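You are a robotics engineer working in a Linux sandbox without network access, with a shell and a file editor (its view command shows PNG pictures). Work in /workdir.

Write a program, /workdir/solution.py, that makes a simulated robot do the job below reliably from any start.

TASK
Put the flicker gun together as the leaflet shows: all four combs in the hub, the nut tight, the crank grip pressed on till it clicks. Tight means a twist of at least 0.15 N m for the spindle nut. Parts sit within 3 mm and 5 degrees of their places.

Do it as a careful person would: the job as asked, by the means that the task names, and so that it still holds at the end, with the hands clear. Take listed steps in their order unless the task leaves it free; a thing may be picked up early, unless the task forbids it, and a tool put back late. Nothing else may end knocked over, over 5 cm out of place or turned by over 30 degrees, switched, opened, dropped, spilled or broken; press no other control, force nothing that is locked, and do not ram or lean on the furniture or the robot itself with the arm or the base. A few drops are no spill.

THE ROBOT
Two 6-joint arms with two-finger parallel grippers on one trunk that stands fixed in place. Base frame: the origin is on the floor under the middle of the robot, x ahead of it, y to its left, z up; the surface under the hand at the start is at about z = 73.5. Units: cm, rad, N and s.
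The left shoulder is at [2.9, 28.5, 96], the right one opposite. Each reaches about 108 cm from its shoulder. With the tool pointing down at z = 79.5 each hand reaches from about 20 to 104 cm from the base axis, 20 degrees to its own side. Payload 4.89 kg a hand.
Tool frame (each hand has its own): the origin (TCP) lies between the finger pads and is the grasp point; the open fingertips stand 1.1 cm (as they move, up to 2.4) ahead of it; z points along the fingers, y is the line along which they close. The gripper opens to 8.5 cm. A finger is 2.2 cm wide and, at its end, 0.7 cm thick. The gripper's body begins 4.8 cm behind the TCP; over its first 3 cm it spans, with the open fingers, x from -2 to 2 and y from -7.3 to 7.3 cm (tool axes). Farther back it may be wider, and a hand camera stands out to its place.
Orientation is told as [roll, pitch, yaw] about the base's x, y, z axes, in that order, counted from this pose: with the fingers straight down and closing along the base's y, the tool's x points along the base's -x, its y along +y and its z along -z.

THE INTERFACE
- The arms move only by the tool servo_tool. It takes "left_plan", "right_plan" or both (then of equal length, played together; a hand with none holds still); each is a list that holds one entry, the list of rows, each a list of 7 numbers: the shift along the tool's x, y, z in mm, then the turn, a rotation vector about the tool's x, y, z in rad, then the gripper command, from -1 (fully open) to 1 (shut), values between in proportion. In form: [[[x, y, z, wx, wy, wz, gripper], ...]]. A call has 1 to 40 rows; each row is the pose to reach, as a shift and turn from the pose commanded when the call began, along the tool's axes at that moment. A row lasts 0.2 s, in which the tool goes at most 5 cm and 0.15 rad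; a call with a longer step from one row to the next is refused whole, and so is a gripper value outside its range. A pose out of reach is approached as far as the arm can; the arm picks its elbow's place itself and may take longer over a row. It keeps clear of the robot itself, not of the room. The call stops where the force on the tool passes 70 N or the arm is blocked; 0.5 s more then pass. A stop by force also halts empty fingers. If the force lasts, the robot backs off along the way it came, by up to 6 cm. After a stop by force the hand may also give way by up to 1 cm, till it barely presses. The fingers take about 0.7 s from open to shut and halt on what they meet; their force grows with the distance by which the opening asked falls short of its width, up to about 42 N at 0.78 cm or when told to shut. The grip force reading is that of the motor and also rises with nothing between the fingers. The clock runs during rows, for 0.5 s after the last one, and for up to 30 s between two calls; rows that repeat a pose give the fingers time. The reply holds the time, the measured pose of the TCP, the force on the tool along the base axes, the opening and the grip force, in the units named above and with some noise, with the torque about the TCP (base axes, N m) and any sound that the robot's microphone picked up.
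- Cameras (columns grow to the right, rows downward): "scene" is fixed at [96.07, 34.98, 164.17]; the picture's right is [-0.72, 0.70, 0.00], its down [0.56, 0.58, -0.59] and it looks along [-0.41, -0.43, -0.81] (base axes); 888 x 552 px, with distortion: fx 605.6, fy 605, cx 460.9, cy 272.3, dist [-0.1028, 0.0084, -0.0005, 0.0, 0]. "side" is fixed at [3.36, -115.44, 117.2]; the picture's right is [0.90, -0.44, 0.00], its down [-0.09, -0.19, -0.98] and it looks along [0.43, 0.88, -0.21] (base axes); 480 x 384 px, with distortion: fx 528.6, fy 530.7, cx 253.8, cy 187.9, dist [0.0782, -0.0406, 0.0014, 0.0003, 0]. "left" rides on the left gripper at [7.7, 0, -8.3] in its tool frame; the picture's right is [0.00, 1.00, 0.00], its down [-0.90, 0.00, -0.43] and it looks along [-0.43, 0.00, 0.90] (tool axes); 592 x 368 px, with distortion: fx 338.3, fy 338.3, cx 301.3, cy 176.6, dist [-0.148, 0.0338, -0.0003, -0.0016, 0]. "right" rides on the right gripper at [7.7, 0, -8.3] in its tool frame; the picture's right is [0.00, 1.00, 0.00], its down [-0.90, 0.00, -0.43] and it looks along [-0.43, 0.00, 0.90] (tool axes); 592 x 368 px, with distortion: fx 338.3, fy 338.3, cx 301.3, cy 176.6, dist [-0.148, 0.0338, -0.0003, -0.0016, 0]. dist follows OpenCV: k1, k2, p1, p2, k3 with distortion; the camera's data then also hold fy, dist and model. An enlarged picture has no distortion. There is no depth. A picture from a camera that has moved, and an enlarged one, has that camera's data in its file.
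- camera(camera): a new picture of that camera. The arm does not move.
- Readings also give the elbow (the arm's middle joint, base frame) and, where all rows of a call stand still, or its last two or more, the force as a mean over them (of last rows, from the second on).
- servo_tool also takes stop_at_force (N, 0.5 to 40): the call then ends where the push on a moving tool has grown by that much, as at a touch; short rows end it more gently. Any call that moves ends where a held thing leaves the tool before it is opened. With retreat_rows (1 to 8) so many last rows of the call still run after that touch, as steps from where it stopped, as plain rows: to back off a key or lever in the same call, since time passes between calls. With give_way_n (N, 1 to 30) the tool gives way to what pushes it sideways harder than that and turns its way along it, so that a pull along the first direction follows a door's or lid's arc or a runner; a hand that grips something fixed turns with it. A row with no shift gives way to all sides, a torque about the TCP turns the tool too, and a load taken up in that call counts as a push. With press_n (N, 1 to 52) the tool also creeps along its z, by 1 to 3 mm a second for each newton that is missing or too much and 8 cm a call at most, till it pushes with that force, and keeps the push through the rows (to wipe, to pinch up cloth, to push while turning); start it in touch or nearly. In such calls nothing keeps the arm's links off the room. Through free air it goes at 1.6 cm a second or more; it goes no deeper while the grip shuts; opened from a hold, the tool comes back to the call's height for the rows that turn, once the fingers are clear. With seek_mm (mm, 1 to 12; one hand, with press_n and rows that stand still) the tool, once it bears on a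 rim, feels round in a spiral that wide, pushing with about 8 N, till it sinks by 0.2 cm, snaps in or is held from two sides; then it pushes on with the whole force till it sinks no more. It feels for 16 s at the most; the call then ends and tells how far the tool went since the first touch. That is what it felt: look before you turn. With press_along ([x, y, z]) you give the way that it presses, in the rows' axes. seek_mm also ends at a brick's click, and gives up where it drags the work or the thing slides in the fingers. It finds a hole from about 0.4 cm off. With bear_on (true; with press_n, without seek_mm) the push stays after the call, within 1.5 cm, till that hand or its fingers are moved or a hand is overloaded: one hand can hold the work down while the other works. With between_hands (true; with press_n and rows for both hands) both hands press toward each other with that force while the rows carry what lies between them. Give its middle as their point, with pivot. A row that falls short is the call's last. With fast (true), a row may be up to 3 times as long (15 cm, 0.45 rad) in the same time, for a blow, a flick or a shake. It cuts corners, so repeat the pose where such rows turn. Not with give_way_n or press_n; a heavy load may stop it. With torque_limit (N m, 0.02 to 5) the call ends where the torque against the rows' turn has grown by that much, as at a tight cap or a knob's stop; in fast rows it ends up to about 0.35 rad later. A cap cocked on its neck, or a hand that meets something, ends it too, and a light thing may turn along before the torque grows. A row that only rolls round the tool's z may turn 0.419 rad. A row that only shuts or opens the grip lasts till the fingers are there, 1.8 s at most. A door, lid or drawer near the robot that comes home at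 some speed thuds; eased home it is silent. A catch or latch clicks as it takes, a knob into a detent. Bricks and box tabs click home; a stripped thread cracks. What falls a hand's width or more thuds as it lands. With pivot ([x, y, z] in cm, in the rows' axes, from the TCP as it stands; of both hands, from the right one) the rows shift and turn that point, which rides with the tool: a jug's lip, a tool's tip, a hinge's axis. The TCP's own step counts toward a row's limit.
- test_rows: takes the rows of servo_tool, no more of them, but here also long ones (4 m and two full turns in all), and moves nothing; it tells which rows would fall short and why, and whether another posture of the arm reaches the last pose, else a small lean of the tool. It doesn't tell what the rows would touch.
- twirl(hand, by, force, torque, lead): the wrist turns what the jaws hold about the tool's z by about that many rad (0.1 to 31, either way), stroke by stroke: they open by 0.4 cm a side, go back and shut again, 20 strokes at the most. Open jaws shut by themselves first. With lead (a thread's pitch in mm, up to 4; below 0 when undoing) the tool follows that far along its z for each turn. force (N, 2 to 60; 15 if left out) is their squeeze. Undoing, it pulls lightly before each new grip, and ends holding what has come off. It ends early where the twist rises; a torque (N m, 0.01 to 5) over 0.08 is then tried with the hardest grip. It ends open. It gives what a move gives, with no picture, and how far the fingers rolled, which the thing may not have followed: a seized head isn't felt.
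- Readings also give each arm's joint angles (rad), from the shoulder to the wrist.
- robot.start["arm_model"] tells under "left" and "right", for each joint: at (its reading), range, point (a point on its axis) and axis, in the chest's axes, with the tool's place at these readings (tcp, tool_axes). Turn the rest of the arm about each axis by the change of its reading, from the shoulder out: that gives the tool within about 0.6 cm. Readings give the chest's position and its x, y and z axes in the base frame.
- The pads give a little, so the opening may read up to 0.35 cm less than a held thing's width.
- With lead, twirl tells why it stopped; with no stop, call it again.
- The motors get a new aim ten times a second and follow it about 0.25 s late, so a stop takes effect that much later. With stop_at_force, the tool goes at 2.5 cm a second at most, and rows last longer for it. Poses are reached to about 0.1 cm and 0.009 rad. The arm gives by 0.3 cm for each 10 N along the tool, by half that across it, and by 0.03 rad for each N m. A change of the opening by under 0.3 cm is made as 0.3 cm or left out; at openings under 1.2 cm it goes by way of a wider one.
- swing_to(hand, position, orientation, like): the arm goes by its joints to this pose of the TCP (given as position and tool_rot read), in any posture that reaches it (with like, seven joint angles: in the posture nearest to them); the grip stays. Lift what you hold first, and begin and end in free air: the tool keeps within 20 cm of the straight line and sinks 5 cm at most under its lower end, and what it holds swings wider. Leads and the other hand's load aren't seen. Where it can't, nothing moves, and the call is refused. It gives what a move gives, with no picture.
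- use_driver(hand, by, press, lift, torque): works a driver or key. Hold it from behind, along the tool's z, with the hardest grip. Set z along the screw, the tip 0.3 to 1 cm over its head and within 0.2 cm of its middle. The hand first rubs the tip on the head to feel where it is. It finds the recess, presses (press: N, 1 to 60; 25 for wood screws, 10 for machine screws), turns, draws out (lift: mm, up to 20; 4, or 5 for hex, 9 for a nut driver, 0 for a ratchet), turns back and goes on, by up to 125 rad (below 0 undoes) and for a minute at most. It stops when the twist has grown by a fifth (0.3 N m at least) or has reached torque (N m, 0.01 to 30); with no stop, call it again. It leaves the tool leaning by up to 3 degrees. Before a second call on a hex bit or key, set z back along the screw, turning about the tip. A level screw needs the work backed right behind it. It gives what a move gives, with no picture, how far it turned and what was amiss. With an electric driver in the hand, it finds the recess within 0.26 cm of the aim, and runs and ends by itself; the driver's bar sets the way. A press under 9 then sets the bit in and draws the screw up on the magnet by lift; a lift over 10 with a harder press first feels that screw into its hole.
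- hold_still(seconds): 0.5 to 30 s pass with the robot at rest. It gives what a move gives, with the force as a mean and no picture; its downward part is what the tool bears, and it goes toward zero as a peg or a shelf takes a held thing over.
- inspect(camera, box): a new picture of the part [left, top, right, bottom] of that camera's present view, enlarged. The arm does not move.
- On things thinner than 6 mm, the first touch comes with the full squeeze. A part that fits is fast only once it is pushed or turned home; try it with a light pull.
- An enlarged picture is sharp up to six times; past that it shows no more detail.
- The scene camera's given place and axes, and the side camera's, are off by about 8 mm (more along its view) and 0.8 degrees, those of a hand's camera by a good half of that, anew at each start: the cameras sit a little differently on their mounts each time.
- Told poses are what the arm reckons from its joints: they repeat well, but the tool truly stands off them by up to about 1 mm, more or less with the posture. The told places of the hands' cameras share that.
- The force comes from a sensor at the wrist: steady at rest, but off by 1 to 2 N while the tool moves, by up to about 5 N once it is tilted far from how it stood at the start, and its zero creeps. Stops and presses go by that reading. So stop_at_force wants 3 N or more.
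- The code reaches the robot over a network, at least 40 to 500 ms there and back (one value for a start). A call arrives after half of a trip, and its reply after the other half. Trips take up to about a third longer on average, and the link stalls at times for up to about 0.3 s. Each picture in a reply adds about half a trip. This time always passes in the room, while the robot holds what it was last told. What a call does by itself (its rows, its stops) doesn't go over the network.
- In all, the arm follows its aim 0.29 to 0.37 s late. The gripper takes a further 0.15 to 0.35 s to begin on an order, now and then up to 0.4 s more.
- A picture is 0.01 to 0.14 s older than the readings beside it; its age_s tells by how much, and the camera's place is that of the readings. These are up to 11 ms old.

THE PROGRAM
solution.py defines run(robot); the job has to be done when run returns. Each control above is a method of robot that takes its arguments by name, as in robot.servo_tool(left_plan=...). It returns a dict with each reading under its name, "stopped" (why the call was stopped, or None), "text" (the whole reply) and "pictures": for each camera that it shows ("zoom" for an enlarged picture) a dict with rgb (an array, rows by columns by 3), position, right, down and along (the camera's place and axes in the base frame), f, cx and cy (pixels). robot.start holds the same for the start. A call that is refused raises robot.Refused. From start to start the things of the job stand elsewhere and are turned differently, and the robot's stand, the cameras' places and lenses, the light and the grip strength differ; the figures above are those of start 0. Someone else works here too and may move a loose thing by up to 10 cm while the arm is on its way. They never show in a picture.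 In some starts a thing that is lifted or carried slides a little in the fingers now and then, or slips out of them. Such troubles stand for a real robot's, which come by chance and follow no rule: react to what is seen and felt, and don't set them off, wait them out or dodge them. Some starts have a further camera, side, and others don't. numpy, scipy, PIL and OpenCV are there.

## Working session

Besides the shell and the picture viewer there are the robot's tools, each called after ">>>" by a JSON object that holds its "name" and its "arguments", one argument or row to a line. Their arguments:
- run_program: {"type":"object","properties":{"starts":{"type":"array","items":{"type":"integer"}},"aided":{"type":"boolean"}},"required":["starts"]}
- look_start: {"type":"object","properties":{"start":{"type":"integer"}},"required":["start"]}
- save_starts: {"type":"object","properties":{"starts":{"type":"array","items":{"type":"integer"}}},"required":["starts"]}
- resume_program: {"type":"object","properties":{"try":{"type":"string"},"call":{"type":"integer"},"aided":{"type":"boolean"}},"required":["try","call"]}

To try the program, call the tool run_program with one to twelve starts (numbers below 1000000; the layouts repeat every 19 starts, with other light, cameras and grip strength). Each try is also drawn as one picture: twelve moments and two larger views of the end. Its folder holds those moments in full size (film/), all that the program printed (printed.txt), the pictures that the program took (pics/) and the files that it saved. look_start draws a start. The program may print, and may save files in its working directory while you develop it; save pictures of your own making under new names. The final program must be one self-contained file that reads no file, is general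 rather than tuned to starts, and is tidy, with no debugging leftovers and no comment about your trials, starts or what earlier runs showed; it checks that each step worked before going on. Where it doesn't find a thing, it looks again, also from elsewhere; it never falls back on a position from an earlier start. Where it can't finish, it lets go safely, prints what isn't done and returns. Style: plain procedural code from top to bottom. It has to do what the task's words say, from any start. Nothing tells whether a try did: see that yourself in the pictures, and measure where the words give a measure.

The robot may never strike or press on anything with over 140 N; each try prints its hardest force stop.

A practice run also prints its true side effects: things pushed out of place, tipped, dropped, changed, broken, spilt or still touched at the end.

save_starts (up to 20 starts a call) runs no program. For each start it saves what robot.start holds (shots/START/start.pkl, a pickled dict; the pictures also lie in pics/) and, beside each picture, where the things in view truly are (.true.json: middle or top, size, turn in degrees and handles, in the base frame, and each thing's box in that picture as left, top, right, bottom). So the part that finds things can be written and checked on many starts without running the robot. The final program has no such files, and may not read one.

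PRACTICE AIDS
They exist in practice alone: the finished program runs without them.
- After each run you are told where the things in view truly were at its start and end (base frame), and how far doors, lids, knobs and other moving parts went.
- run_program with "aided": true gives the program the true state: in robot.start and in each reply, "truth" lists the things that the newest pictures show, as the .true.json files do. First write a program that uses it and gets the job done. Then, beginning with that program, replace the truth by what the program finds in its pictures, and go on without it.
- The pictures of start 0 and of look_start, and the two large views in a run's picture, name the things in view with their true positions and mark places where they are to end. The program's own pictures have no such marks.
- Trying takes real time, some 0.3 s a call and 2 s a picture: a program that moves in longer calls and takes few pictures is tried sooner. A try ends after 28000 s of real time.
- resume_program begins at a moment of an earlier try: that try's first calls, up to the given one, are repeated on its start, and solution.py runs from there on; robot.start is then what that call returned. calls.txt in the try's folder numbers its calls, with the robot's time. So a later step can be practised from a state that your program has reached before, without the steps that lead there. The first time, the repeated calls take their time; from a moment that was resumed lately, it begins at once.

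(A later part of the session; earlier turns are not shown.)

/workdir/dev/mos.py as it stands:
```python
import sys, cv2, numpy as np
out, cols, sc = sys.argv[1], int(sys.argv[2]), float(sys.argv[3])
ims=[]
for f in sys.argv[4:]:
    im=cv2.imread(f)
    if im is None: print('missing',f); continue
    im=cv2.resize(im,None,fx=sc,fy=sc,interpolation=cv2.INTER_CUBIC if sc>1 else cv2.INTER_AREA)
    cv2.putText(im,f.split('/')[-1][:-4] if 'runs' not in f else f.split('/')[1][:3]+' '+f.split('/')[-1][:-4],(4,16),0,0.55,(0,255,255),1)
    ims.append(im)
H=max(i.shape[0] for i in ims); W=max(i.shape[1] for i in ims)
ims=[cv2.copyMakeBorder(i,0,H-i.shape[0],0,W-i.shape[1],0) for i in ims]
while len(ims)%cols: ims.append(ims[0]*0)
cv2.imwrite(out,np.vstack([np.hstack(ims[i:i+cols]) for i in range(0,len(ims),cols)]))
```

>>> {"name": "run_program", "arguments": {
  "starts": [4,13],
  "aided": true
}}

```text
start 4: the program crashed; ended at 817 s after 460 calls; force stops 0; side effects: gun cover is still touched; picture: runs/010_start4/film.png
truly, at the start (base frame, cm): slotted hub middle [70.4, -7.6, 78.6], turned 173.0 degrees; spring comb middle [82.0, -11.8, 78.5], turned -90.0 degrees; spring comb middle [82.0, -23.8, 78.5], turned -90.0 degrees; spring comb middle [89.5, -11.8, 78.5], turned -90.0 degrees; spring comb middle [89.5, -23.8, 78.5], turned -90.0 degrees; flick roller middle [71.0, -21.0, 78.6], turned -90.0 degrees; side cover middle [85.5, 36.2, 76.0], turned -76.0 degrees; crank middle [66.5, 35.5, 76.2], turned 31.0 degrees; spindle nut middle [72.2, 23.8, 75.2], turned -90.0 degrees; crank grip middle [67.7, -26.6, 75.8], turned -43.0 degrees; gun drum middle [78.9, 8.4, 81.1], turned -90.0 degrees; flicker gun work board middle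 [80.0, 11.0, 74.9], turned -90.0 degrees
truly, at the end (base frame, cm): slotted hub middle [80.8, 11.0, 78.9], turned 180.0 degrees; spring comb middle [84.6, 11.1, 78.9], turned 0.0 degrees; spring comb middle [80.9, 14.8, 78.9], turned 90.0 degrees; spring comb middle [80.9, 7.3, 78.9], turned -90.0 degrees; spring comb middle [77.1, 11.0, 78.9], turned 180.0 degrees; flick roller middle [74.8, 14.5, 78.9], turned -1.0 degrees; side cover middle [79.3, 11.3, 85.4], turned -98.0 degrees; crank middle [66.5, 35.3, 76.2], turned 30.0 degrees; spindle nut middle [72.2, 23.8, 75.2], turned -90.0 degrees; crank grip middle [68.1, -27.0, 75.8], turned -43.0 degrees; gun drum middle [79.1, 8.4, 81.1], turned -91.0 degrees; flicker gun work board middle [80.0, 11.0, 74.9], turned -90.0 degrees; leaflet middle [110.3, 5.6, 86.8], turned -90.0 degrees; ceiling rose work board middle [69.5, 11.0, 50.4], turned -90.0 degrees
nded pose now lies on the row's line, as far along as th"]
[807|987|c449]    lower True [0.08 -0.14 0.92] lean 0.2 -0.2 head -1.6 F [-0.5, 0.3, -0.3] M [-0.05, -0.09, 0.01] w 3.16 ["stopped in row 5 (left hand): the force on the tool changed by as much as was asked; the commanded pose now lies on the row's line, as far along as th"]
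[815|1004|c456]    lower True [0.18 -0.05 0.87] lean 0.2 0.4 head 0.0 F [-0.5, 0.1, -0.6] M [-0.06, -0.04, 0.01] w 3.16 ["stopped in row 8 (left hand): the force on the tool changed by as much as was asked; the commanded pose now lies on the row's line, as far along as th"]
[816|1007|c457]    lower True [0.19 -0.05 0.92] lean -0.1 -0.0 head 0.0 F [-1.2, 0.0, -0.9] M [-0.03, -0.12, 0.02] w 3.16 ["stopped in row 4 (left hand): the force on the tool changed by as much as was asked; the commanded pose now lies on the row's line, as far along as th"]
Traceback (most recent call last):
  File "solution.py", line 1200, in run
    for name in STEPS: install(name)
                       ~~~~~~~^^^^^^
  File "solution.py", line 1117, in <lambda>
    globals()[name] = lambda *a, **k: f(inner, *a, **k)
                                      ~^^^^^^^^^^^^^^^^
  File "solution.py", line 1171, in w_install
    DBG['tag'] = name; save_state(); log('==', name); r = inner(name); log('   true', tr(name), tr('drum')); return r
                                                          ~~~~~^^^^^^
  File "solution.py", line 1084, in install
    fit(hand, seats[choice[2]])
    ~~~^^^^^^^^^^^^^^^^^^^^^^^^
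  File "solution.py", line 1058, in fit
    insert(hand, state["drum"] @ seat, ENTRIES[name], {"nut": 0.9, "grip": 0.7}.get(name, 0.2))
    ~~~~~~^^^^^^^^^^^^^^^^^^^^^^^^^^^^^^^^^^^^^^^^^^^^^^^^^^^^^^^^^^^^^^^^^^^^^^^^^^^^^^^^^^^^^
  File "solution.py", line 1117, in <lambda>
    globals()[name] = lambda *a, **k: f(inner, *a, **k)
                                      ~^^^^^^^^^^^^^^^^
  File "solution.py", line 1162, in w_insert
    DBG['seat'] = seat; return inner(hand, seat, *a, **k)
                               ~~~~~^^^^^^^^^^^^^^^^^^^^^
  File "solution.py", line 1024, in insert
    raise Trouble(f"the {state[hand]['held']['name']} catches {height:.1f} cm above its seat")
<run_path>.Trouble: the cover catches 1.2 cm above its seat

start 13: the program crashed; ended at 95 s after 49 calls; force stops 0; side effects: none; picture: runs/010_start13/film.png
truly, at the start (base frame, cm): slotted hub middle [66.2, -46.1, 76.0], turned 167.0 degrees; spring comb middle [77.0, -16.8, 78.5], turned -90.0 degrees; spring comb middle [77.0, -28.8, 78.5], turned -90.0 degrees; spring comb middle [84.5, -16.9, 78.5], turned -90.0 degrees; spring comb middle [84.5, -28.9, 78.5], turned -90.0 degrees; flick roller middle [66.0, -26.0, 78.6], turned -90.0 degrees; side cover middle [77.8, 32.9, 76.0], turned 20.0 degrees; crank middle [55.6, 31.7, 75.3], turned -18.0 degrees; spindle nut middle [63.4, 29.7, 75.2], turned -168.0 degrees; crank grip middle [62.9, -33.2, 75.8], turned -105.0 degrees; gun drum middle [73.9, 3.4, 81.1], turned -90.0 degrees; flicker gun work board middle [75.0, 6.0, 74.9], turned -90.0 degrees
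truly, at the end (base frame, cm): slotted hub middle [66.2, -46.1, 76.0], turned 167.0 degrees; spring comb middle [77.0, -16.8, 78.5], turned -90.0 degrees; spring comb middle [77.0, -28.8, 78.5], turned -90.0 degrees; spring comb middle [84.5, -16.9, 78.5], turned -90.0 degrees; spring comb middle [84.5, -28.9, 78.5], turned -90.0 degrees; flick roller middle [66.0, -26.0, 78.6], turned -90.0 degrees; side cover middle [77.8, 32.9, 76.0], turned 20.0 degrees; crank middle [55.6, 31.7, 75.3], turned -18.0 degrees; spindle nut middle [63.4, 29.7, 75.2], turned -168.0 degrees; crank grip middle [62.9, -33.2, 75.8], turned -105.0 degrees
[34|23|c22] other {'name': 'leaflet', 'centre': [106.0, 3.9, 86.8], 'size': [42.0, 19.3, 26.5], 'yaw': -90.0, 'tilt': 0, 'foot_top_z': [73.5, 100.0]}
[34|23|c22] survey [('hub', [66.6, -46.4, 76.0]), ('comb', [77.4, -17.1, 78.5]), ('comb', [77.4, -29.1, 78.5]), ('comb', [84.9, -17.2, 78.5]), ('comb', [84.9, -29.2, 78.5]), ('roller', [66.4, -26.3, 78.6]), ('cover', [78.2, 32.6, 76.0]), ('crank', [56.0, 31.4, 75.3]), ('nut', [63.8, 29.4, 75.2]), ('grip', [63.3, -33.5, 75.8])]
[55|36|c31] calibrated left [-0.05 -0.   -0.06] [-0.28 -0.47 -0.24] drum [75.51 5.93 74.54] lean 0.0 -0.0 head 0.1 [([73.9, 3.4, 81.1], -90.0, 0)]
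[79|51|c41] calibrated right [ 0.13 -0.14 -0.35] [-0.37 -0.29  0.96] drum [75.50 5.98 74.41] lean 0.0 -0.0 head -0.2 [([73.9, 3.4, 81.1], -90.0, 0)]
[79|51|c41] == hub
[95|61|c47]    search hub q 0.82 [65.28 -50.18 75.97] lean -87.8 20.2 head 76.9 centre [ 66.22 -46.09  75.97] true [([66.2, -46.1, 76.0], 167.0, 90)] v019
[95|61|c47]    plan none
Traceback (most recent call last):
  File "solution.py", line 1200, in run
    for name in STEPS: install(name)
                       ~~~~~~~^^^^^^
  File "solution.py", line 1117, in <lambda>
    globals()[name] = lambda *a, **k: f(inner, *a, **k)
                                      ~^^^^^^^^^^^^^^^^
  File "solution.py", line 1171, in w_install
    DBG['tag'] = name; save_state(); log('==', name); r = inner(name); log('   true', tr(name), tr('drum')); return r
                                                          ~~~~~^^^^^^
  File "solution.py", line 1078, in install
    raise Trouble(f"no grasp on the {name} lets it be fitted")
<run_path>.Trouble: no grasp on the hub lets it be fitted
```

```bash
ls /workdir/runs
```

```text
002_start17
003_start17
004_start17
005_start17
006_start1
007_start1
008_start1
009_start13
009_start4
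010_start13
010_start4
```

```bash
cd /workdir; sed -e 's/\["stopped in row.*//' -e 's/  */ /g' runs/010_start4/printed.txt | cut -c1-210 | head -150
```

```text
[33|23|c22] other {'name': 'leaflet', 'centre': [110.3, 5.6, 86.8], 'size': [42.0, 19.3, 26.5], 'yaw': -90.0, 'tilt': 0, 'foot_top_z': [73.5, 100.0]}
[33|23|c22] survey [('hub', [70.8, -7.9, 78.6]), ('comb', [82.4, -12.1, 78.5]), ('comb', [82.4, -24.1, 78.5]), ('comb', [89.9, -12.1, 78.5]), ('comb', [89.9, -24.1, 78.5]), ('roller', [71.4, -21.3, 78.6]), ('co
[57|38|c32] calibrated left [-0.06 -0.24 0.32] [-0.09 0.42 -0.04] drum [80.58 10.99 74.43] lean -0.0 -0.0 head -0.1 [([78.9, 8.4, 81.1], -90.0, 0)]
[90|58|c43] calibrated right [-0.01 0. -0.36] [-0.26 -0.18 -0.05] drum [80.54 11.03 74.42] lean 0.0 -0.0 head -0.2 [([78.9, 8.4, 81.1], -90.0, 0)]
[90|58|c43] == hub
[101|66|c49] search hub q 0.91 [70.44 -7.56 74.40] lean 0.0 -0.1 head 172.7 centre [70.43 -7.56 78.6 ] true [([70.4, -7.6, 78.6], 173.0, 0)] v019
[101|66|c49] plan right grasp [0.17 0.06 8.00] lean -3.6 9.7 head -159.7 seat 2 | pick tilt 10 stretch 58.1 roll 0.08 | put tilt 10 stretch 79.5 roll 0.12 cpu 0.1
[109|72|c53] take hub q 0.92 change [-0.02 -0.03 -0.00] lean -0.1 -0.0 head 0.2 v020
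[116|75|c55] lower False [70.23 -7.64 82.41] F [-0.5, 1.0, 0.5] M [-0.17, -0.07, -0.02] w 6.61 []
[123|84|c59] check_hold hub q 0.78 change [0.06 0.01 -0.04] lean 0.1 -0.2 head -0.0 v021
[123|84|c59] hold taken [0.01 -0.00 -0.01] lean 0.0 0.1 head -0.0 w 5.08 [([80.5, 11.1, 94.0], -180.0, 0)] believed [80.51 11.08 94.02]
[123|84|c60] check_seat gun q 0.90 change [-0.05 0.04 -0.00] lean 0.0 0.0 head 0.0 v022
[144|113|c68] lower True [-0.03 -0.05 0.23] lean -0.0 -0.0 head -0.1 F [-0.1, 0.0, 1.2] M [-0.06, 0.0, -0.02] w 5.08 
[146|116|c69] lower True [-0.03 -0.05 0.23] lean -0.1 0.1 head -0.1 F [-1.3, -0.4, 0.6] M [-0.01, -0.11, -0.01] w 5.08 
[154|129|c76] lower True [0.14 -0.03 0.21] lean -0.1 0.1 head 2.0 F [-3.0, -0.8, 2.2] M [0.02, -0.36, -0.03] w 5.08 
[155|132|c77] lower True [0.13 -0.04 0.21] lean -0.1 0.1 head 2.0 F [-2.1, -0.4, 0.6] M [0.0, -0.27, -0.01] w 5.08 
[160|141|c81] lower True [0.01 0.11 0.24] lean -0.1 0.2 head -1.6 F [0.0, 1.3, 0.3] M [-0.12, -0.05, -0.02] w 5.08 
[162|144|c82] lower True [-0.01 0.08 0.24] lean -0.1 0.2 head -1.6 F [0.2, 1.2, 0.3] M [-0.13, -0.01, -0.03] w 5.08 
[170|158|c89] lower True [-0.06 0.08 0.24] lean -0.0 -0.0 head -0.5 F [-2.4, -0.8, 1.2] M [-0.01, -0.16, 0.0] w 5.08 
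[171|161|c90] lower True [-0.08 0.07 0.24] lean -0.1 0.1 head -0.5 F [-1.8, -0.7, 0.7] M [0.04, -0.17, -0.01] w 5.08 
[177|171|c95] lower True [-0.11 -0.02 0.21] lean -0.1 0.1 head 1.9 F [-1.1, -0.1, 0.5] M [-0.02, -0.07, -0.02] w 5.08 
[179|174|c96] lower True [-0.08 -0.03 0.20] lean -0.0 -0.0 head 1.8 F [-0.7, 0.2, 1.0] M [-0.06, -0.07, -0.02] w 5.08 
[189|184|c103] inspect_gun gun q 0.83 change [0.07 0.04 -0.07] lean -0.0 -0.0 head 0.1 v024
[189|184|c103] measure_part hub q 0.80 change [-0.07 -0.08 -0.00] lean -0.3 0.3 head 0.8 v024
[189|184|c103] true [([80.5, 11.1, 78.9], -179.0, 0)] [([78.9, 8.5, 81.1], -90.0, 0)]
[189|184|c103] == comb
[201|193|c109] search comb q 0.55 [89.56 -9.39 74.33] lean 2.5 -0.1 head -90.1 centre [ 89.55 -11.82 78.43] true [([82.0, -11.8, 78.5], -90.0, 2), ([82.0, -23.8, 78.5], -90.0, 2), ([89.5, -11.8, 78.5], -90.0, 2
[201|193|c109] plan right grasp [3.24 0.00 9.05] lean 0.0 5.2 head 0.0 seat 1 | pick tilt 8 stretch 77.1 roll 1.72 | put tilt 5 stretch 79.5 roll 1.96 cpu 0.1
[211|199|c113] take comb q 0.82 change [0.01 0.01 -0.01] lean -0.1 -0.3 head -0.1 v027
[218|203|c116] lower False [ 89.51 -12.99 83.15] F [-0.7, 0.2, 0.8] M [-0.04, -0.11, 0.0] w 2.0 []
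[225|214|c120] check_hold comb q 0.72 change [0.02 0.01 0.05] lean -0.1 0.5 head -0.1 v028
[225|214|c120] hold taken [0.00 0.01 0.00] lean -0.0 -0.0 head -0.0 w 0.2 [([82.0, -11.8, 78.5], -90.0, 2)] believed [80.64 7.49 93.64]
[225|214|c121] check_seat gun q 0.82 change [0.07 -0.12 -0.00] lean 0.0 0.0 head 0.0 v029
[244|246|c129] lower True [-0.03 0.03 -0.05] lean 0.1 -0.1 head -0.1 F [-1.1, 0.8, 0.1] M [-0.11, -0.12, 0.0] w 0.2 
[257|255|c136] inspect_gun gun q 0.73 change [-0.04 0.11 0.00] lean 0.0 0.0 head -0.2 v031
[257|255|c136] measure_part comb q 0.64 change [-0.05 0.49 -1.12] lean -0.8 0.1 head 0.4 v031
[257|255|c136] true [([82.0, -11.8, 78.5], -90.0, 2), ([82.0, -23.8, 78.5], -90.0, 2), ([80.7, 7.3, 78.9], -89.0, 0), ([89.5, -23.8, 78.5], -90.0, 2)] [([78.9, 8.5, 81.1], -90.0, 0)]
[257|255|c136] == comb
[270|262|c142] search comb q 0.54 [89.57 -21.37 74.35] lean 2.6 -0.2 head -90.2 centre [ 89.55 -23.81 78.45] true [([82.0, -11.8, 78.5], -90.0, 2), ([82.0, -23.8, 78.5], -90.0, 2), ([80.7, 7.3, 78.9], -89.0, 0)
[270|262|c142] plan right grasp [3.10 0.00 9.06] lean 0.0 -0.0 head 0.0 seat 0 | pick tilt 3 stretch 74.8 roll 1.61 | put tilt 0 stretch 79.6 roll -2.66 cpu 0.1
[280|267|c146] take comb q 0.83 change [0.00 -0.02 0.02] lean -0.1 0.1 head -0.0 v034
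[286|270|c148] lower False [ 89.5 -24.88 83.22] F [-0.9, 0.5, 0.8] M [-0.08, -0.12, -0.01] w 2.0 []
[300|285|c153] check_hold comb q 0.78 change [0.11 0.03 -0.15] lean -0.0 0.2 head -0.3 v035
[300|285|c153] hold taken [0.11 0.03 -0.15] lean -0.0 0.2 head -0.3 w 0.2 [([82.0, -11.8, 78.5], -90.0, 2)] believed [76.64 11.02 93.64]
[300|285|c154] check_seat gun q 0.51 change [-0.02 -0.05 0.00] lean 0.0 0.0 head -0.1 v036
[311|295|c161] lower True [0.00 -0.05 8.13] lean 0.2 0.2 head -0.1 F [-1.5, 0.5, -0.2] M [-0.14, -0.17, -0.01] w 0.2 
[312|298|c162] lower True [0.03 -0.02 8.11] lean 0.3 0.2 head -0.1 F [-1.8, 0.3, -0.2] M [-0.14, -0.18, -0.01] w 0.2 
[319|307|c169] lower True [0.09 0.01 8.01] lean -0.1 -0.3 head 2.0 F [-0.5, 0.6, -1.0] M [-0.08, -0.06, 0.01] w 0.2 
[328|324|c170] lower True [0.08 0.06 -0.19] lean -0.1 -0.2 head 2.0 F [-1.0, 0.4, 0.5] M [-0.03, -0.07, 0.01] w 0.2 
[341|333|c177] inspect_gun gun q 0.76 change [0.05 0.06 0.03] lean -0.0 0.0 head 0.2 v038
[341|333|c177] measure_part comb q 0.67 change [-0.03 0.06 -0.07] lean -0.2 1.0 head 2.0 v038
[341|333|c177] true [([82.0, -11.8, 78.5], -90.0, 2), ([82.0, -23.8, 78.5], -90.0, 2), ([80.8, 7.3, 78.9], -89.0, 0), ([76.8, 11.0, 78.9], -178.0, 1)] [([79.0, 8.5, 81.1], -90.0, 0)]
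[341|333|c177] == comb
[353|340|c183] search comb q 0.54 [82.08 -9.37 74.31] lean 2.6 -0.1 head -90.2 centre [ 82.07 -11.82 78.41] true [([82.0, -11.8, 78.5], -90.0, 2), ([82.0, -23.8, 78.5], -90.0, 2), ([80.8, 7.3, 78.9], -89.0, 0),
[353|341|c183] plan left grasp [2.68 0.00 9.00] lean 0.0 -15.5 head 0.0 seat 0 | pick tilt 13 stretch 80.2 roll 1.14 | put tilt 15 stretch 70.1 roll -0.23 cpu 0.1
[369|349|c188] inspect_gun gun q 0.73 change [0.01 -0.04 0.04] lean -0.0 -0.0 head -0.0 v042
[384|357|c194] search comb q 0.54 [82.05 -9.39 74.46] lean 2.5 -0.1 head -89.6 centre [ 82.07 -11.83 78.55] true [([82.0, -11.8, 78.5], -90.0, 2), ([82.0, -23.8, 78.5], -90.0, 2), ([80.8, 7.3, 78.9], -89.0, 0),
[384|357|c194] plan left grasp [2.68 0.00 9.00] lean 0.0 -15.5 head 0.0 seat 0 | pick tilt 13 stretch 80.1 roll 1.13 | put tilt 15 stretch 70.1 roll -0.23 cpu 0.1
[397|364|c199] take comb q 0.79 change [-0.01 0.03 0.02] lean -0.0 0.2 head -0.4 v045
[405|368|c204] lower False [ 82.12 -12.48 83.39] F [-0.3, 0.1, 0.2] M [-0.02, -0.05, 0.04] w 2.0 []
[413|380|c208] check_hold comb q 0.72 change [0.15 0.01 -0.10] lean -0.1 -0.9 head -0.1 v046
[413|380|c208] hold taken [0.15 0.01 -0.10] lean -0.1 -0.9 head -0.1 w 0.2 [([84.3, 11.2, 93.5], 1.0, 0)] believed [84.39 11.24 93.48]
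[413|381|c209] check_seat gun q 0.52 change [0.04 0.06 0.00] lean 0.0 -0.0 head -0.0 v047
[432|414|c217] lower True [-0.04 -0.03 -0.10] lean -0.2 -0.2 head -0.0 F [-0.4, -0.5, 1.1] M [0.02, -0.04, 0.04] w 0.2 
[448|426|c225] inspect_gun gun q 0.71 change [-0.02 -0.04 -0.02] lean -0.0 0.0 head 0.1 v049
[448|426|c225] measure_part comb q 0.63 change [-0.08 -0.01 0.04] lean -0.1 0.7 head -0.4 v049
[448|426|c225] true [([84.4, 11.2, 78.9], 1.0, 1), ([82.0, -23.8, 78.5], -90.0, 2), ([80.8, 7.3, 78.9], -89.0, 0), ([76.8, 11.0, 78.9], -178.0, 1)] [([79.0, 8.5, 81.1], -90.0, 0)]
[448|426|c225] == comb
[462|436|c230] inspect_gun gun q 0.74 change [-0.05 0.05 0.02] lean 0.0 0.0 head -0.0 v051
[475|444|c236] search comb q 0.55 [82.07 -21.38 74.33] lean 2.5 -0.0 head -90.3 centre [ 82.05 -23.82 78.43] true [([84.4, 11.2, 78.9], 1.0, 1), ([82.0, -23.8, 78.5], -90.0, 2), ([80.8, 7.3, 78.9], -89.0, 0), (
[475|445|c236] plan right grasp [3.08 0.00 9.35] lean 0.0 -20.6 head 0.0 seat 0 | pick tilt 18 stretch 69.7 roll 1.73 | put tilt 21 stretch 80.7 roll -1.12 cpu 0.1
[485|451|c240] take comb q 0.82 change [-0.00 0.02 0.02] lean -0.0 0.2 head 0.0 v054
[492|456|c243] lower False [ 82.15 -24.84 83.45] F [-0.5, -0.5, -0.2] M [0.04, -0.08, 0.03] w 1.97 []
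[504|472|c248] check_hold comb q 0.71 change [0.15 0.03 0.07] lean -0.1 0.2 head -0.3 v055
[504|472|c248] hold taken [0.15 0.03 0.07] lean -0.1 0.2 head -0.3 w 0.2 [([84.4, 11.2, 78.9], 1.0, 1)] believed [80.61 15.18 93.77]
[504|472|c249] check_seat gun q 0.63 change [-0.05 0.01 0.00] lean -0.0 -0.0 head -0.0 v056
[523|504|c257] lower False [0.03 0.02 -0.08] lean 0.2 0.3 head -0.2 F [-0.4, 0.3, 5.8] M [-0.17, 0.04, 0.0] w 0.2 []
[534|515|c264] inspect_gun gun q 0.74 change [0.06 -0.02 -0.07] lean -0.0 -0.0 head -0.0 v058
[534|515|c264] measure_part comb q 0.50 change [-0.80 0.34 0.84] lean -0.8 0.0 head 0.2 v058
[534|515|c264] true [([84.4, 11.2, 78.9], 1.0, 1), ([80.6, 14.9, 78.9], 91.0, 0), ([80.8, 7.3, 78.9], -89.0, 1), ([76.8, 11.0, 78.9], -178.0, 1)] [([79.0, 8.5, 81.1], -90.0, 0)]
[534|515|c264] == roller
[547|523|c270] search roller q 0.95 [71.05 -20.97 74.39] lean 0.0 -0.2 head -79.4 centre [ 71.04 -20.97 78.59] true [([71.0, -21.0, 78.6], -90.0, 0)] v060
[547|525|c270] plan right grasp [-0.00 -0.11 8.46] lean 5.2 -0.2 head 87.6 seat 1 | pick tilt 5 stretch 55.6 roll -0.03 | put tilt 5 stretch 79.6 roll -1.27 cpu 1.9
[556|530|c274] take roller q 0.94 change [-0.02 0.02 0.00] lean -0.1 0.0 head -0.0 v061
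[562|533|c276] lower False [ 70.9 -20.96 82.9 ] F [-1.0, 0.2, -0.4] M [-0.05, -0.14, 0.02] w 3.45 []
[571|546|c280] check_hold roller q 0.72 change [0.02 0.00 -0.13] lean -0.6 -0.1 head -0.0 v062
[571|546|c280] hold taken [0.02 0.00 -0.13] lean -0.6 -0.1 head -0.0 w 1.77 [([74.6, 14.5, 93.7], 1.0, 0)] believed [74.58 14.56 93.58]
[571|546|c281] check_seat gun q 0.68 change [-0.03 -0.05 0.00] lean 0.0 0.0 head -0.0 v063
[589|572|c288] lower True [-0.01 0.03 -0.09] lean -0.3 -0.0 head -0.1 F [-0.9, 0.6, 0.9] M [-0.09, -0.14, 0.0] w 1.77 
[600|582|c295] inspect_gun gun q 0.76 change [0.03 0.04 0.02] lean -0.0 -0.0 head 0.1 v065
[600|582|c295] measure_part roller q 0.85 change [0.05 -0.01 -0.03] lean 0.1 -0.3 head -4.9 v065
[600|582|c295] true [([74.5, 14.4, 78.9], 0.0, 0)] [([79.0, 8.5, 81.1], -90.0, 0)]
[600|582|c295] == cover
[618|592|c300] inspect_gun gun q 0.71 change [0.06 -0.03 0.03] lean -0.0 0.0 head 0.1 v067
[628|600|c306] search cover q 0.90 [87.18 36.58 75.25] lean 0.2 -0.2 head 13.6 centre [85.67 36.21 76.09] true [([85.6, 36.2, 76.0], -76.0, 0)] v069
[628|600|c306] plan left grasp [-0.00 -0.00 2.90] lean 0.0 -0.0 head 60.0 seat 0 | pick tilt 0 stretch 70.4 roll -1.19 | put tilt 0 stretch 72.4 roll -1.27 cpu 0.1
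[638|606|c310] take cover q 0.95 change [0.02 0.01 -0.01] lean 0.0 0.2 head 0.0 v070
[645|610|c314] lower False [87.1 36.59 78.07] F [-0.5, 0.6, 0.4] M [-0.1, -0.09, 0.03] w 5.25 []
[653|623|c318] check_hold cover q 0.51 change [-0.03 -0.04 -0.05] lean 0.0 0.1 head 0.0 v071
[653|623|c318] hold taken [-0.03 -0.04 -0.05] lean 0.0 0.1 head 0.0 w 3.13 [([79.2, 11.2, 90.7], -98.0, 0)] believed [79.2 10.98 90.74]
[665|640|c324] lower True [-0.04 -0.02 1.05] lean 0.4 0.3 head 0.1 F [-0.2, 0.6, -1.7] M [-0.09, -0.07, 0.02] w 3.13 
[666|644|c325] lower True [-0.03 -0.00 0.99] lean 0.4 0.3 head 0.3 F [-0.6, 0.4, -2.2] M [-0.05, -0.15, 0.04] w 3.16 
[674|663|c332] lower True [0.04 0.01 0.95] lean 0.0 -0.1 head 1.7 F [-1.0, 0.4, -0.4] M [-0.06, -0.08, 0.04] w 3.16 
[676|667|c333] lower True [0.04 0.01 0.91] lean 0.0 -0.1 head 1.7 F [-0.9, 0.4, -1.0] M [-0.06, -0.08, 0.04] w 3.16 
[682|681|c339] lower True [0.00 0.06 0.89] lean 0.0 0.2 head -1.5 F [-1.6, -2.1, -1.7] M [-0.06, -0.05, 0.01] w 3.16 
[684|685|c340] lower True [0.01 0.06 0.90] lean 0.0 0.2 head -1.5 F [-1.7, -2.6, 0.0] M [0.0, 0.0, 0.03] w 3.16 
[691|705|c347] lower True [-0.07 0.04 0.96] lean 0.2 -0.3 head 0.0 F [2.0, -0.9, -1.1] M [-0.13, -0.18, 0.02] w 3.16 
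[693|708|c348] lower True [-0.07 0.02 0.95] lean 0.2 -0.2 head 0.0 F [0.2, 0.4, -1.5] M [-0.14, -0.1, 0.01] w 3.16 
[700|720|c355] lower True [-0.12 -0.02 0.90] lean 0.2 0.5 head 1.6 F [-0.7, 0.3, -1.0] M [-0.04, -0.07, 0.04] w 3.16 
[702|724|c356] lower True [-0.13 -0.02 0.85] lean 0.2 0.5 head 1.6 F [-0.4, 0.3, -1.0] M [-0.04, 0.0, 0.02] w 3.16 
[709|740|c363] lower True [-0.02 -0.10 0.90] lean 0.0 0.0 head -1.5 F [0.3, 1.2, -0.6] M [-0.09, -0.03, 0.01] w 3.16 
[711|744|c364] lower True [-0.03 -0.09 0.87] lean 0.3 0.0 head -1.5 F [0.0, 0.9, -1.2] M [-0.05, -0.11, 0.02] w 3.16 
[717|762|c370] lower True [0.05 -0.08 0.91] lean -0.0 0.2 head 0.0 F [-0.6, 0.2, -1.4] M [-0.06, -0.14, 0.03] w 3.16 
[718|765|c371] lower True [0.03 -0.07 0.92] lean -0.1 0.1 head 0.1 F [-0.8, 1.0, -0.7] M [-0.15, -0.07, 0.01] w 3.16 
[724|779|c376] lower True [0.24 0.03 0.90] lean 0.0 0.2 head 1.9 F [-1.5, 0.1, 0.5] M [-0.04, -0.11, 0.02] w 3.16 
[726|782|c377] lower True [0.22 0.04 0.85] lean 0.2 0.6 head 1.9 F [-1.1, 0.6, 0.5] M [-0.09, -0.12, -0.02] w 3.16 
[733|799|c384] lower True [0.23 0.04 0.92] lean 0.3 0.2 head -1.6 F [-1.1, 0.6, -0.8] M [-0.07, -0.1, 0.03] w 3.16 
[734|802|c385] lower True [0.22 0.04 0.88] lean 0.3 0.2 head -1.6 F [-0.6, 0.3, -1.3] M [-0.03, -0.07, 0.03] w 3.16 
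[742|823|c392] lower True [0.05 0.21 0.88] lean 0.1 0.6 head -0.1 F [-0.7, 0.2, -1.1] M [-0.05, -0.08, 0.02] w 3.16 
[743|826|c393] lower True [0.04 0.20 0.87] lean 0.1 0.6 head -0.1 F [-0.6, 0.9, -0.9] M [-0.12, -0.05, 0.02] w 3.16 
[750|842|c399] lower True [-0.03 0.13 0.91] lean 0.2 -0.0 head 2.1 F [-0.8, -0.2, -0.5] M [0.03, -0.09, 0.04] w 3.16 
[751|846|c400] lower True [0.01 0.10 0.89] lean 0.2 -0.1 head 2.1 F [-1.0, 0.6, -0.8] M [-0.11, -0.13, 0.03] w 3.16 
[758|866|c407] lower True [-0.14 0.22 0.92] lean 0.1 0.6 head -1.8 F [0.2, 0.6, -1.9] M [-0.18, -0.1, 0.01] w 3.16 
[760|869|c408] lower True [-0.13 0.23 0.83] lean 0.3 0.9 head -1.8 F [-0.3, 0.0, -1.4] M [-0.03, -0.07, 0.0] w 3.16 
[767|889|c415] lower True [-0.10 0.08 0.87] lean 0.0 0.5 head -0.3 F [-0.4, 1.0, -1.1] M [-0.02, -0.11, 0.0] w 3.16 
[769|893|c416] lower True [-0.10 0.08 0.86] lean 0.0 0.5 head -0.3 F [-0.3, 1.3, -1.2] M [-0.08, -0.1, 0.01] w 3.16 
[776|910|c423] lower True [-0.23 0.02 0.91] lean -0.1 0.4 head 1.9 F [-0.6, 0.1, -1.3] M [-0.04, -0.11, 0.0] w 3.16 
[778|913|c424] lower True [-0.23 0.03 0.87] lean 0.1 0.5 head 1.9 F [-0.3, 0.0, 0.0] M [0.05, 0.02, 0.01] w 3.16 
[785|931|c431] lower True [-0.15 -0.08 0.92] lean -0.1 0.2 head -1.5 F [-0.9, 0.6, -0.3] M [-0.08, -0.06, 0.02] w 3.16 
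[786|935|c432] lower True [-0.18 -0.06 0.89] lean 0.0 0.3 head -1.5 F [-0.6, 0.8, -0.5] M [-0.11, -0.03, 0.02] w 3.16 
[791|948|c436] lower True [-0.05 -0.14 0.88] lean 0.1 0.3 head -0.3 F [-0.6, 0.9, -0.9] M [-0.12, -0.03, 0.03] w 3.16 
[792|952|c437] lower True [-0.05 -0.14 0.88] lean 0.1 0.3 head -0.4 F [-1.0, 0.6, -0.8] M [-0.09, -0.09, 0.02] w 3.16 
[796|962|c440] lower True [0.00 -0.18 0.94] lean -0.1 0.1 head 1.7 F [-3.0, 1.7, -0.9] M [0.03, -0.08, 0.01] w 3.13 
[798|966|c441] lower True [0.01 -0.18 0.94] lean -0.1 0.1 head 1.7 F [-2.9, 2.2, 0.2] M [-0.01, 0.03, 0.01] w 3.16 
[806|984|c448] lower True [0.07 -0.13 0.94] lean 0.4 -0.0 head -1.6 F [-0.5, 0.6, -1.2] M [-0.12, -0.13, 0.0] w 3.16 
[807|987|c449] lower True [0.08 -0.14 0.92] lean 0.2 -0.2 head -1.6 F [-0.5, 0.3, -0.3] M [-0.05, -0.09, 0.01] w 3.16 
[815|1004|c456] lower True [0.18 -0.05 0.87] lean 0.2 0.4 head 0.0 F [-0.5, 0.1, -0.6] M [-0.06, -0.04, 0.01] w 3.16 
[816|1007|c457] lower True [0.19 -0.05 0.92] lean -0.1 -0.0 head 0.0 F [-1.2, 0.0, -0.9] M [-0.03, -0.12, 0.02] w 3.16 
Traceback (most recent call last):
 File "solution.py", line 1200, in run
 for name in STEPS: install(name)
 ~~~~~~~^^^^^^
 File "solution.py", line 1117, in <lambda>
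 globals()[name] = lambda *a, **k: f(inner, *a, **k)
 ~^^^^^^^^^^^^^^^^
 File "solution.py", line 1171, in w_install
```

```bash
cd /workdir; R=runs/010_start4; python3 dev/mos.py tmp/m.png 3 0.72 $R/v028*.jpg $R/v035*.jpg $R/v046*.jpg $R/v036*.jpg $R/v030*part.jpg $R/v031*part.jpg $R/v025*.jpg $R/v026*.jpg $R/v027*.jpg $R/v071*.jpg $R/v021*.jpg $R/v062*.jpg
```

```text
(no output)
```

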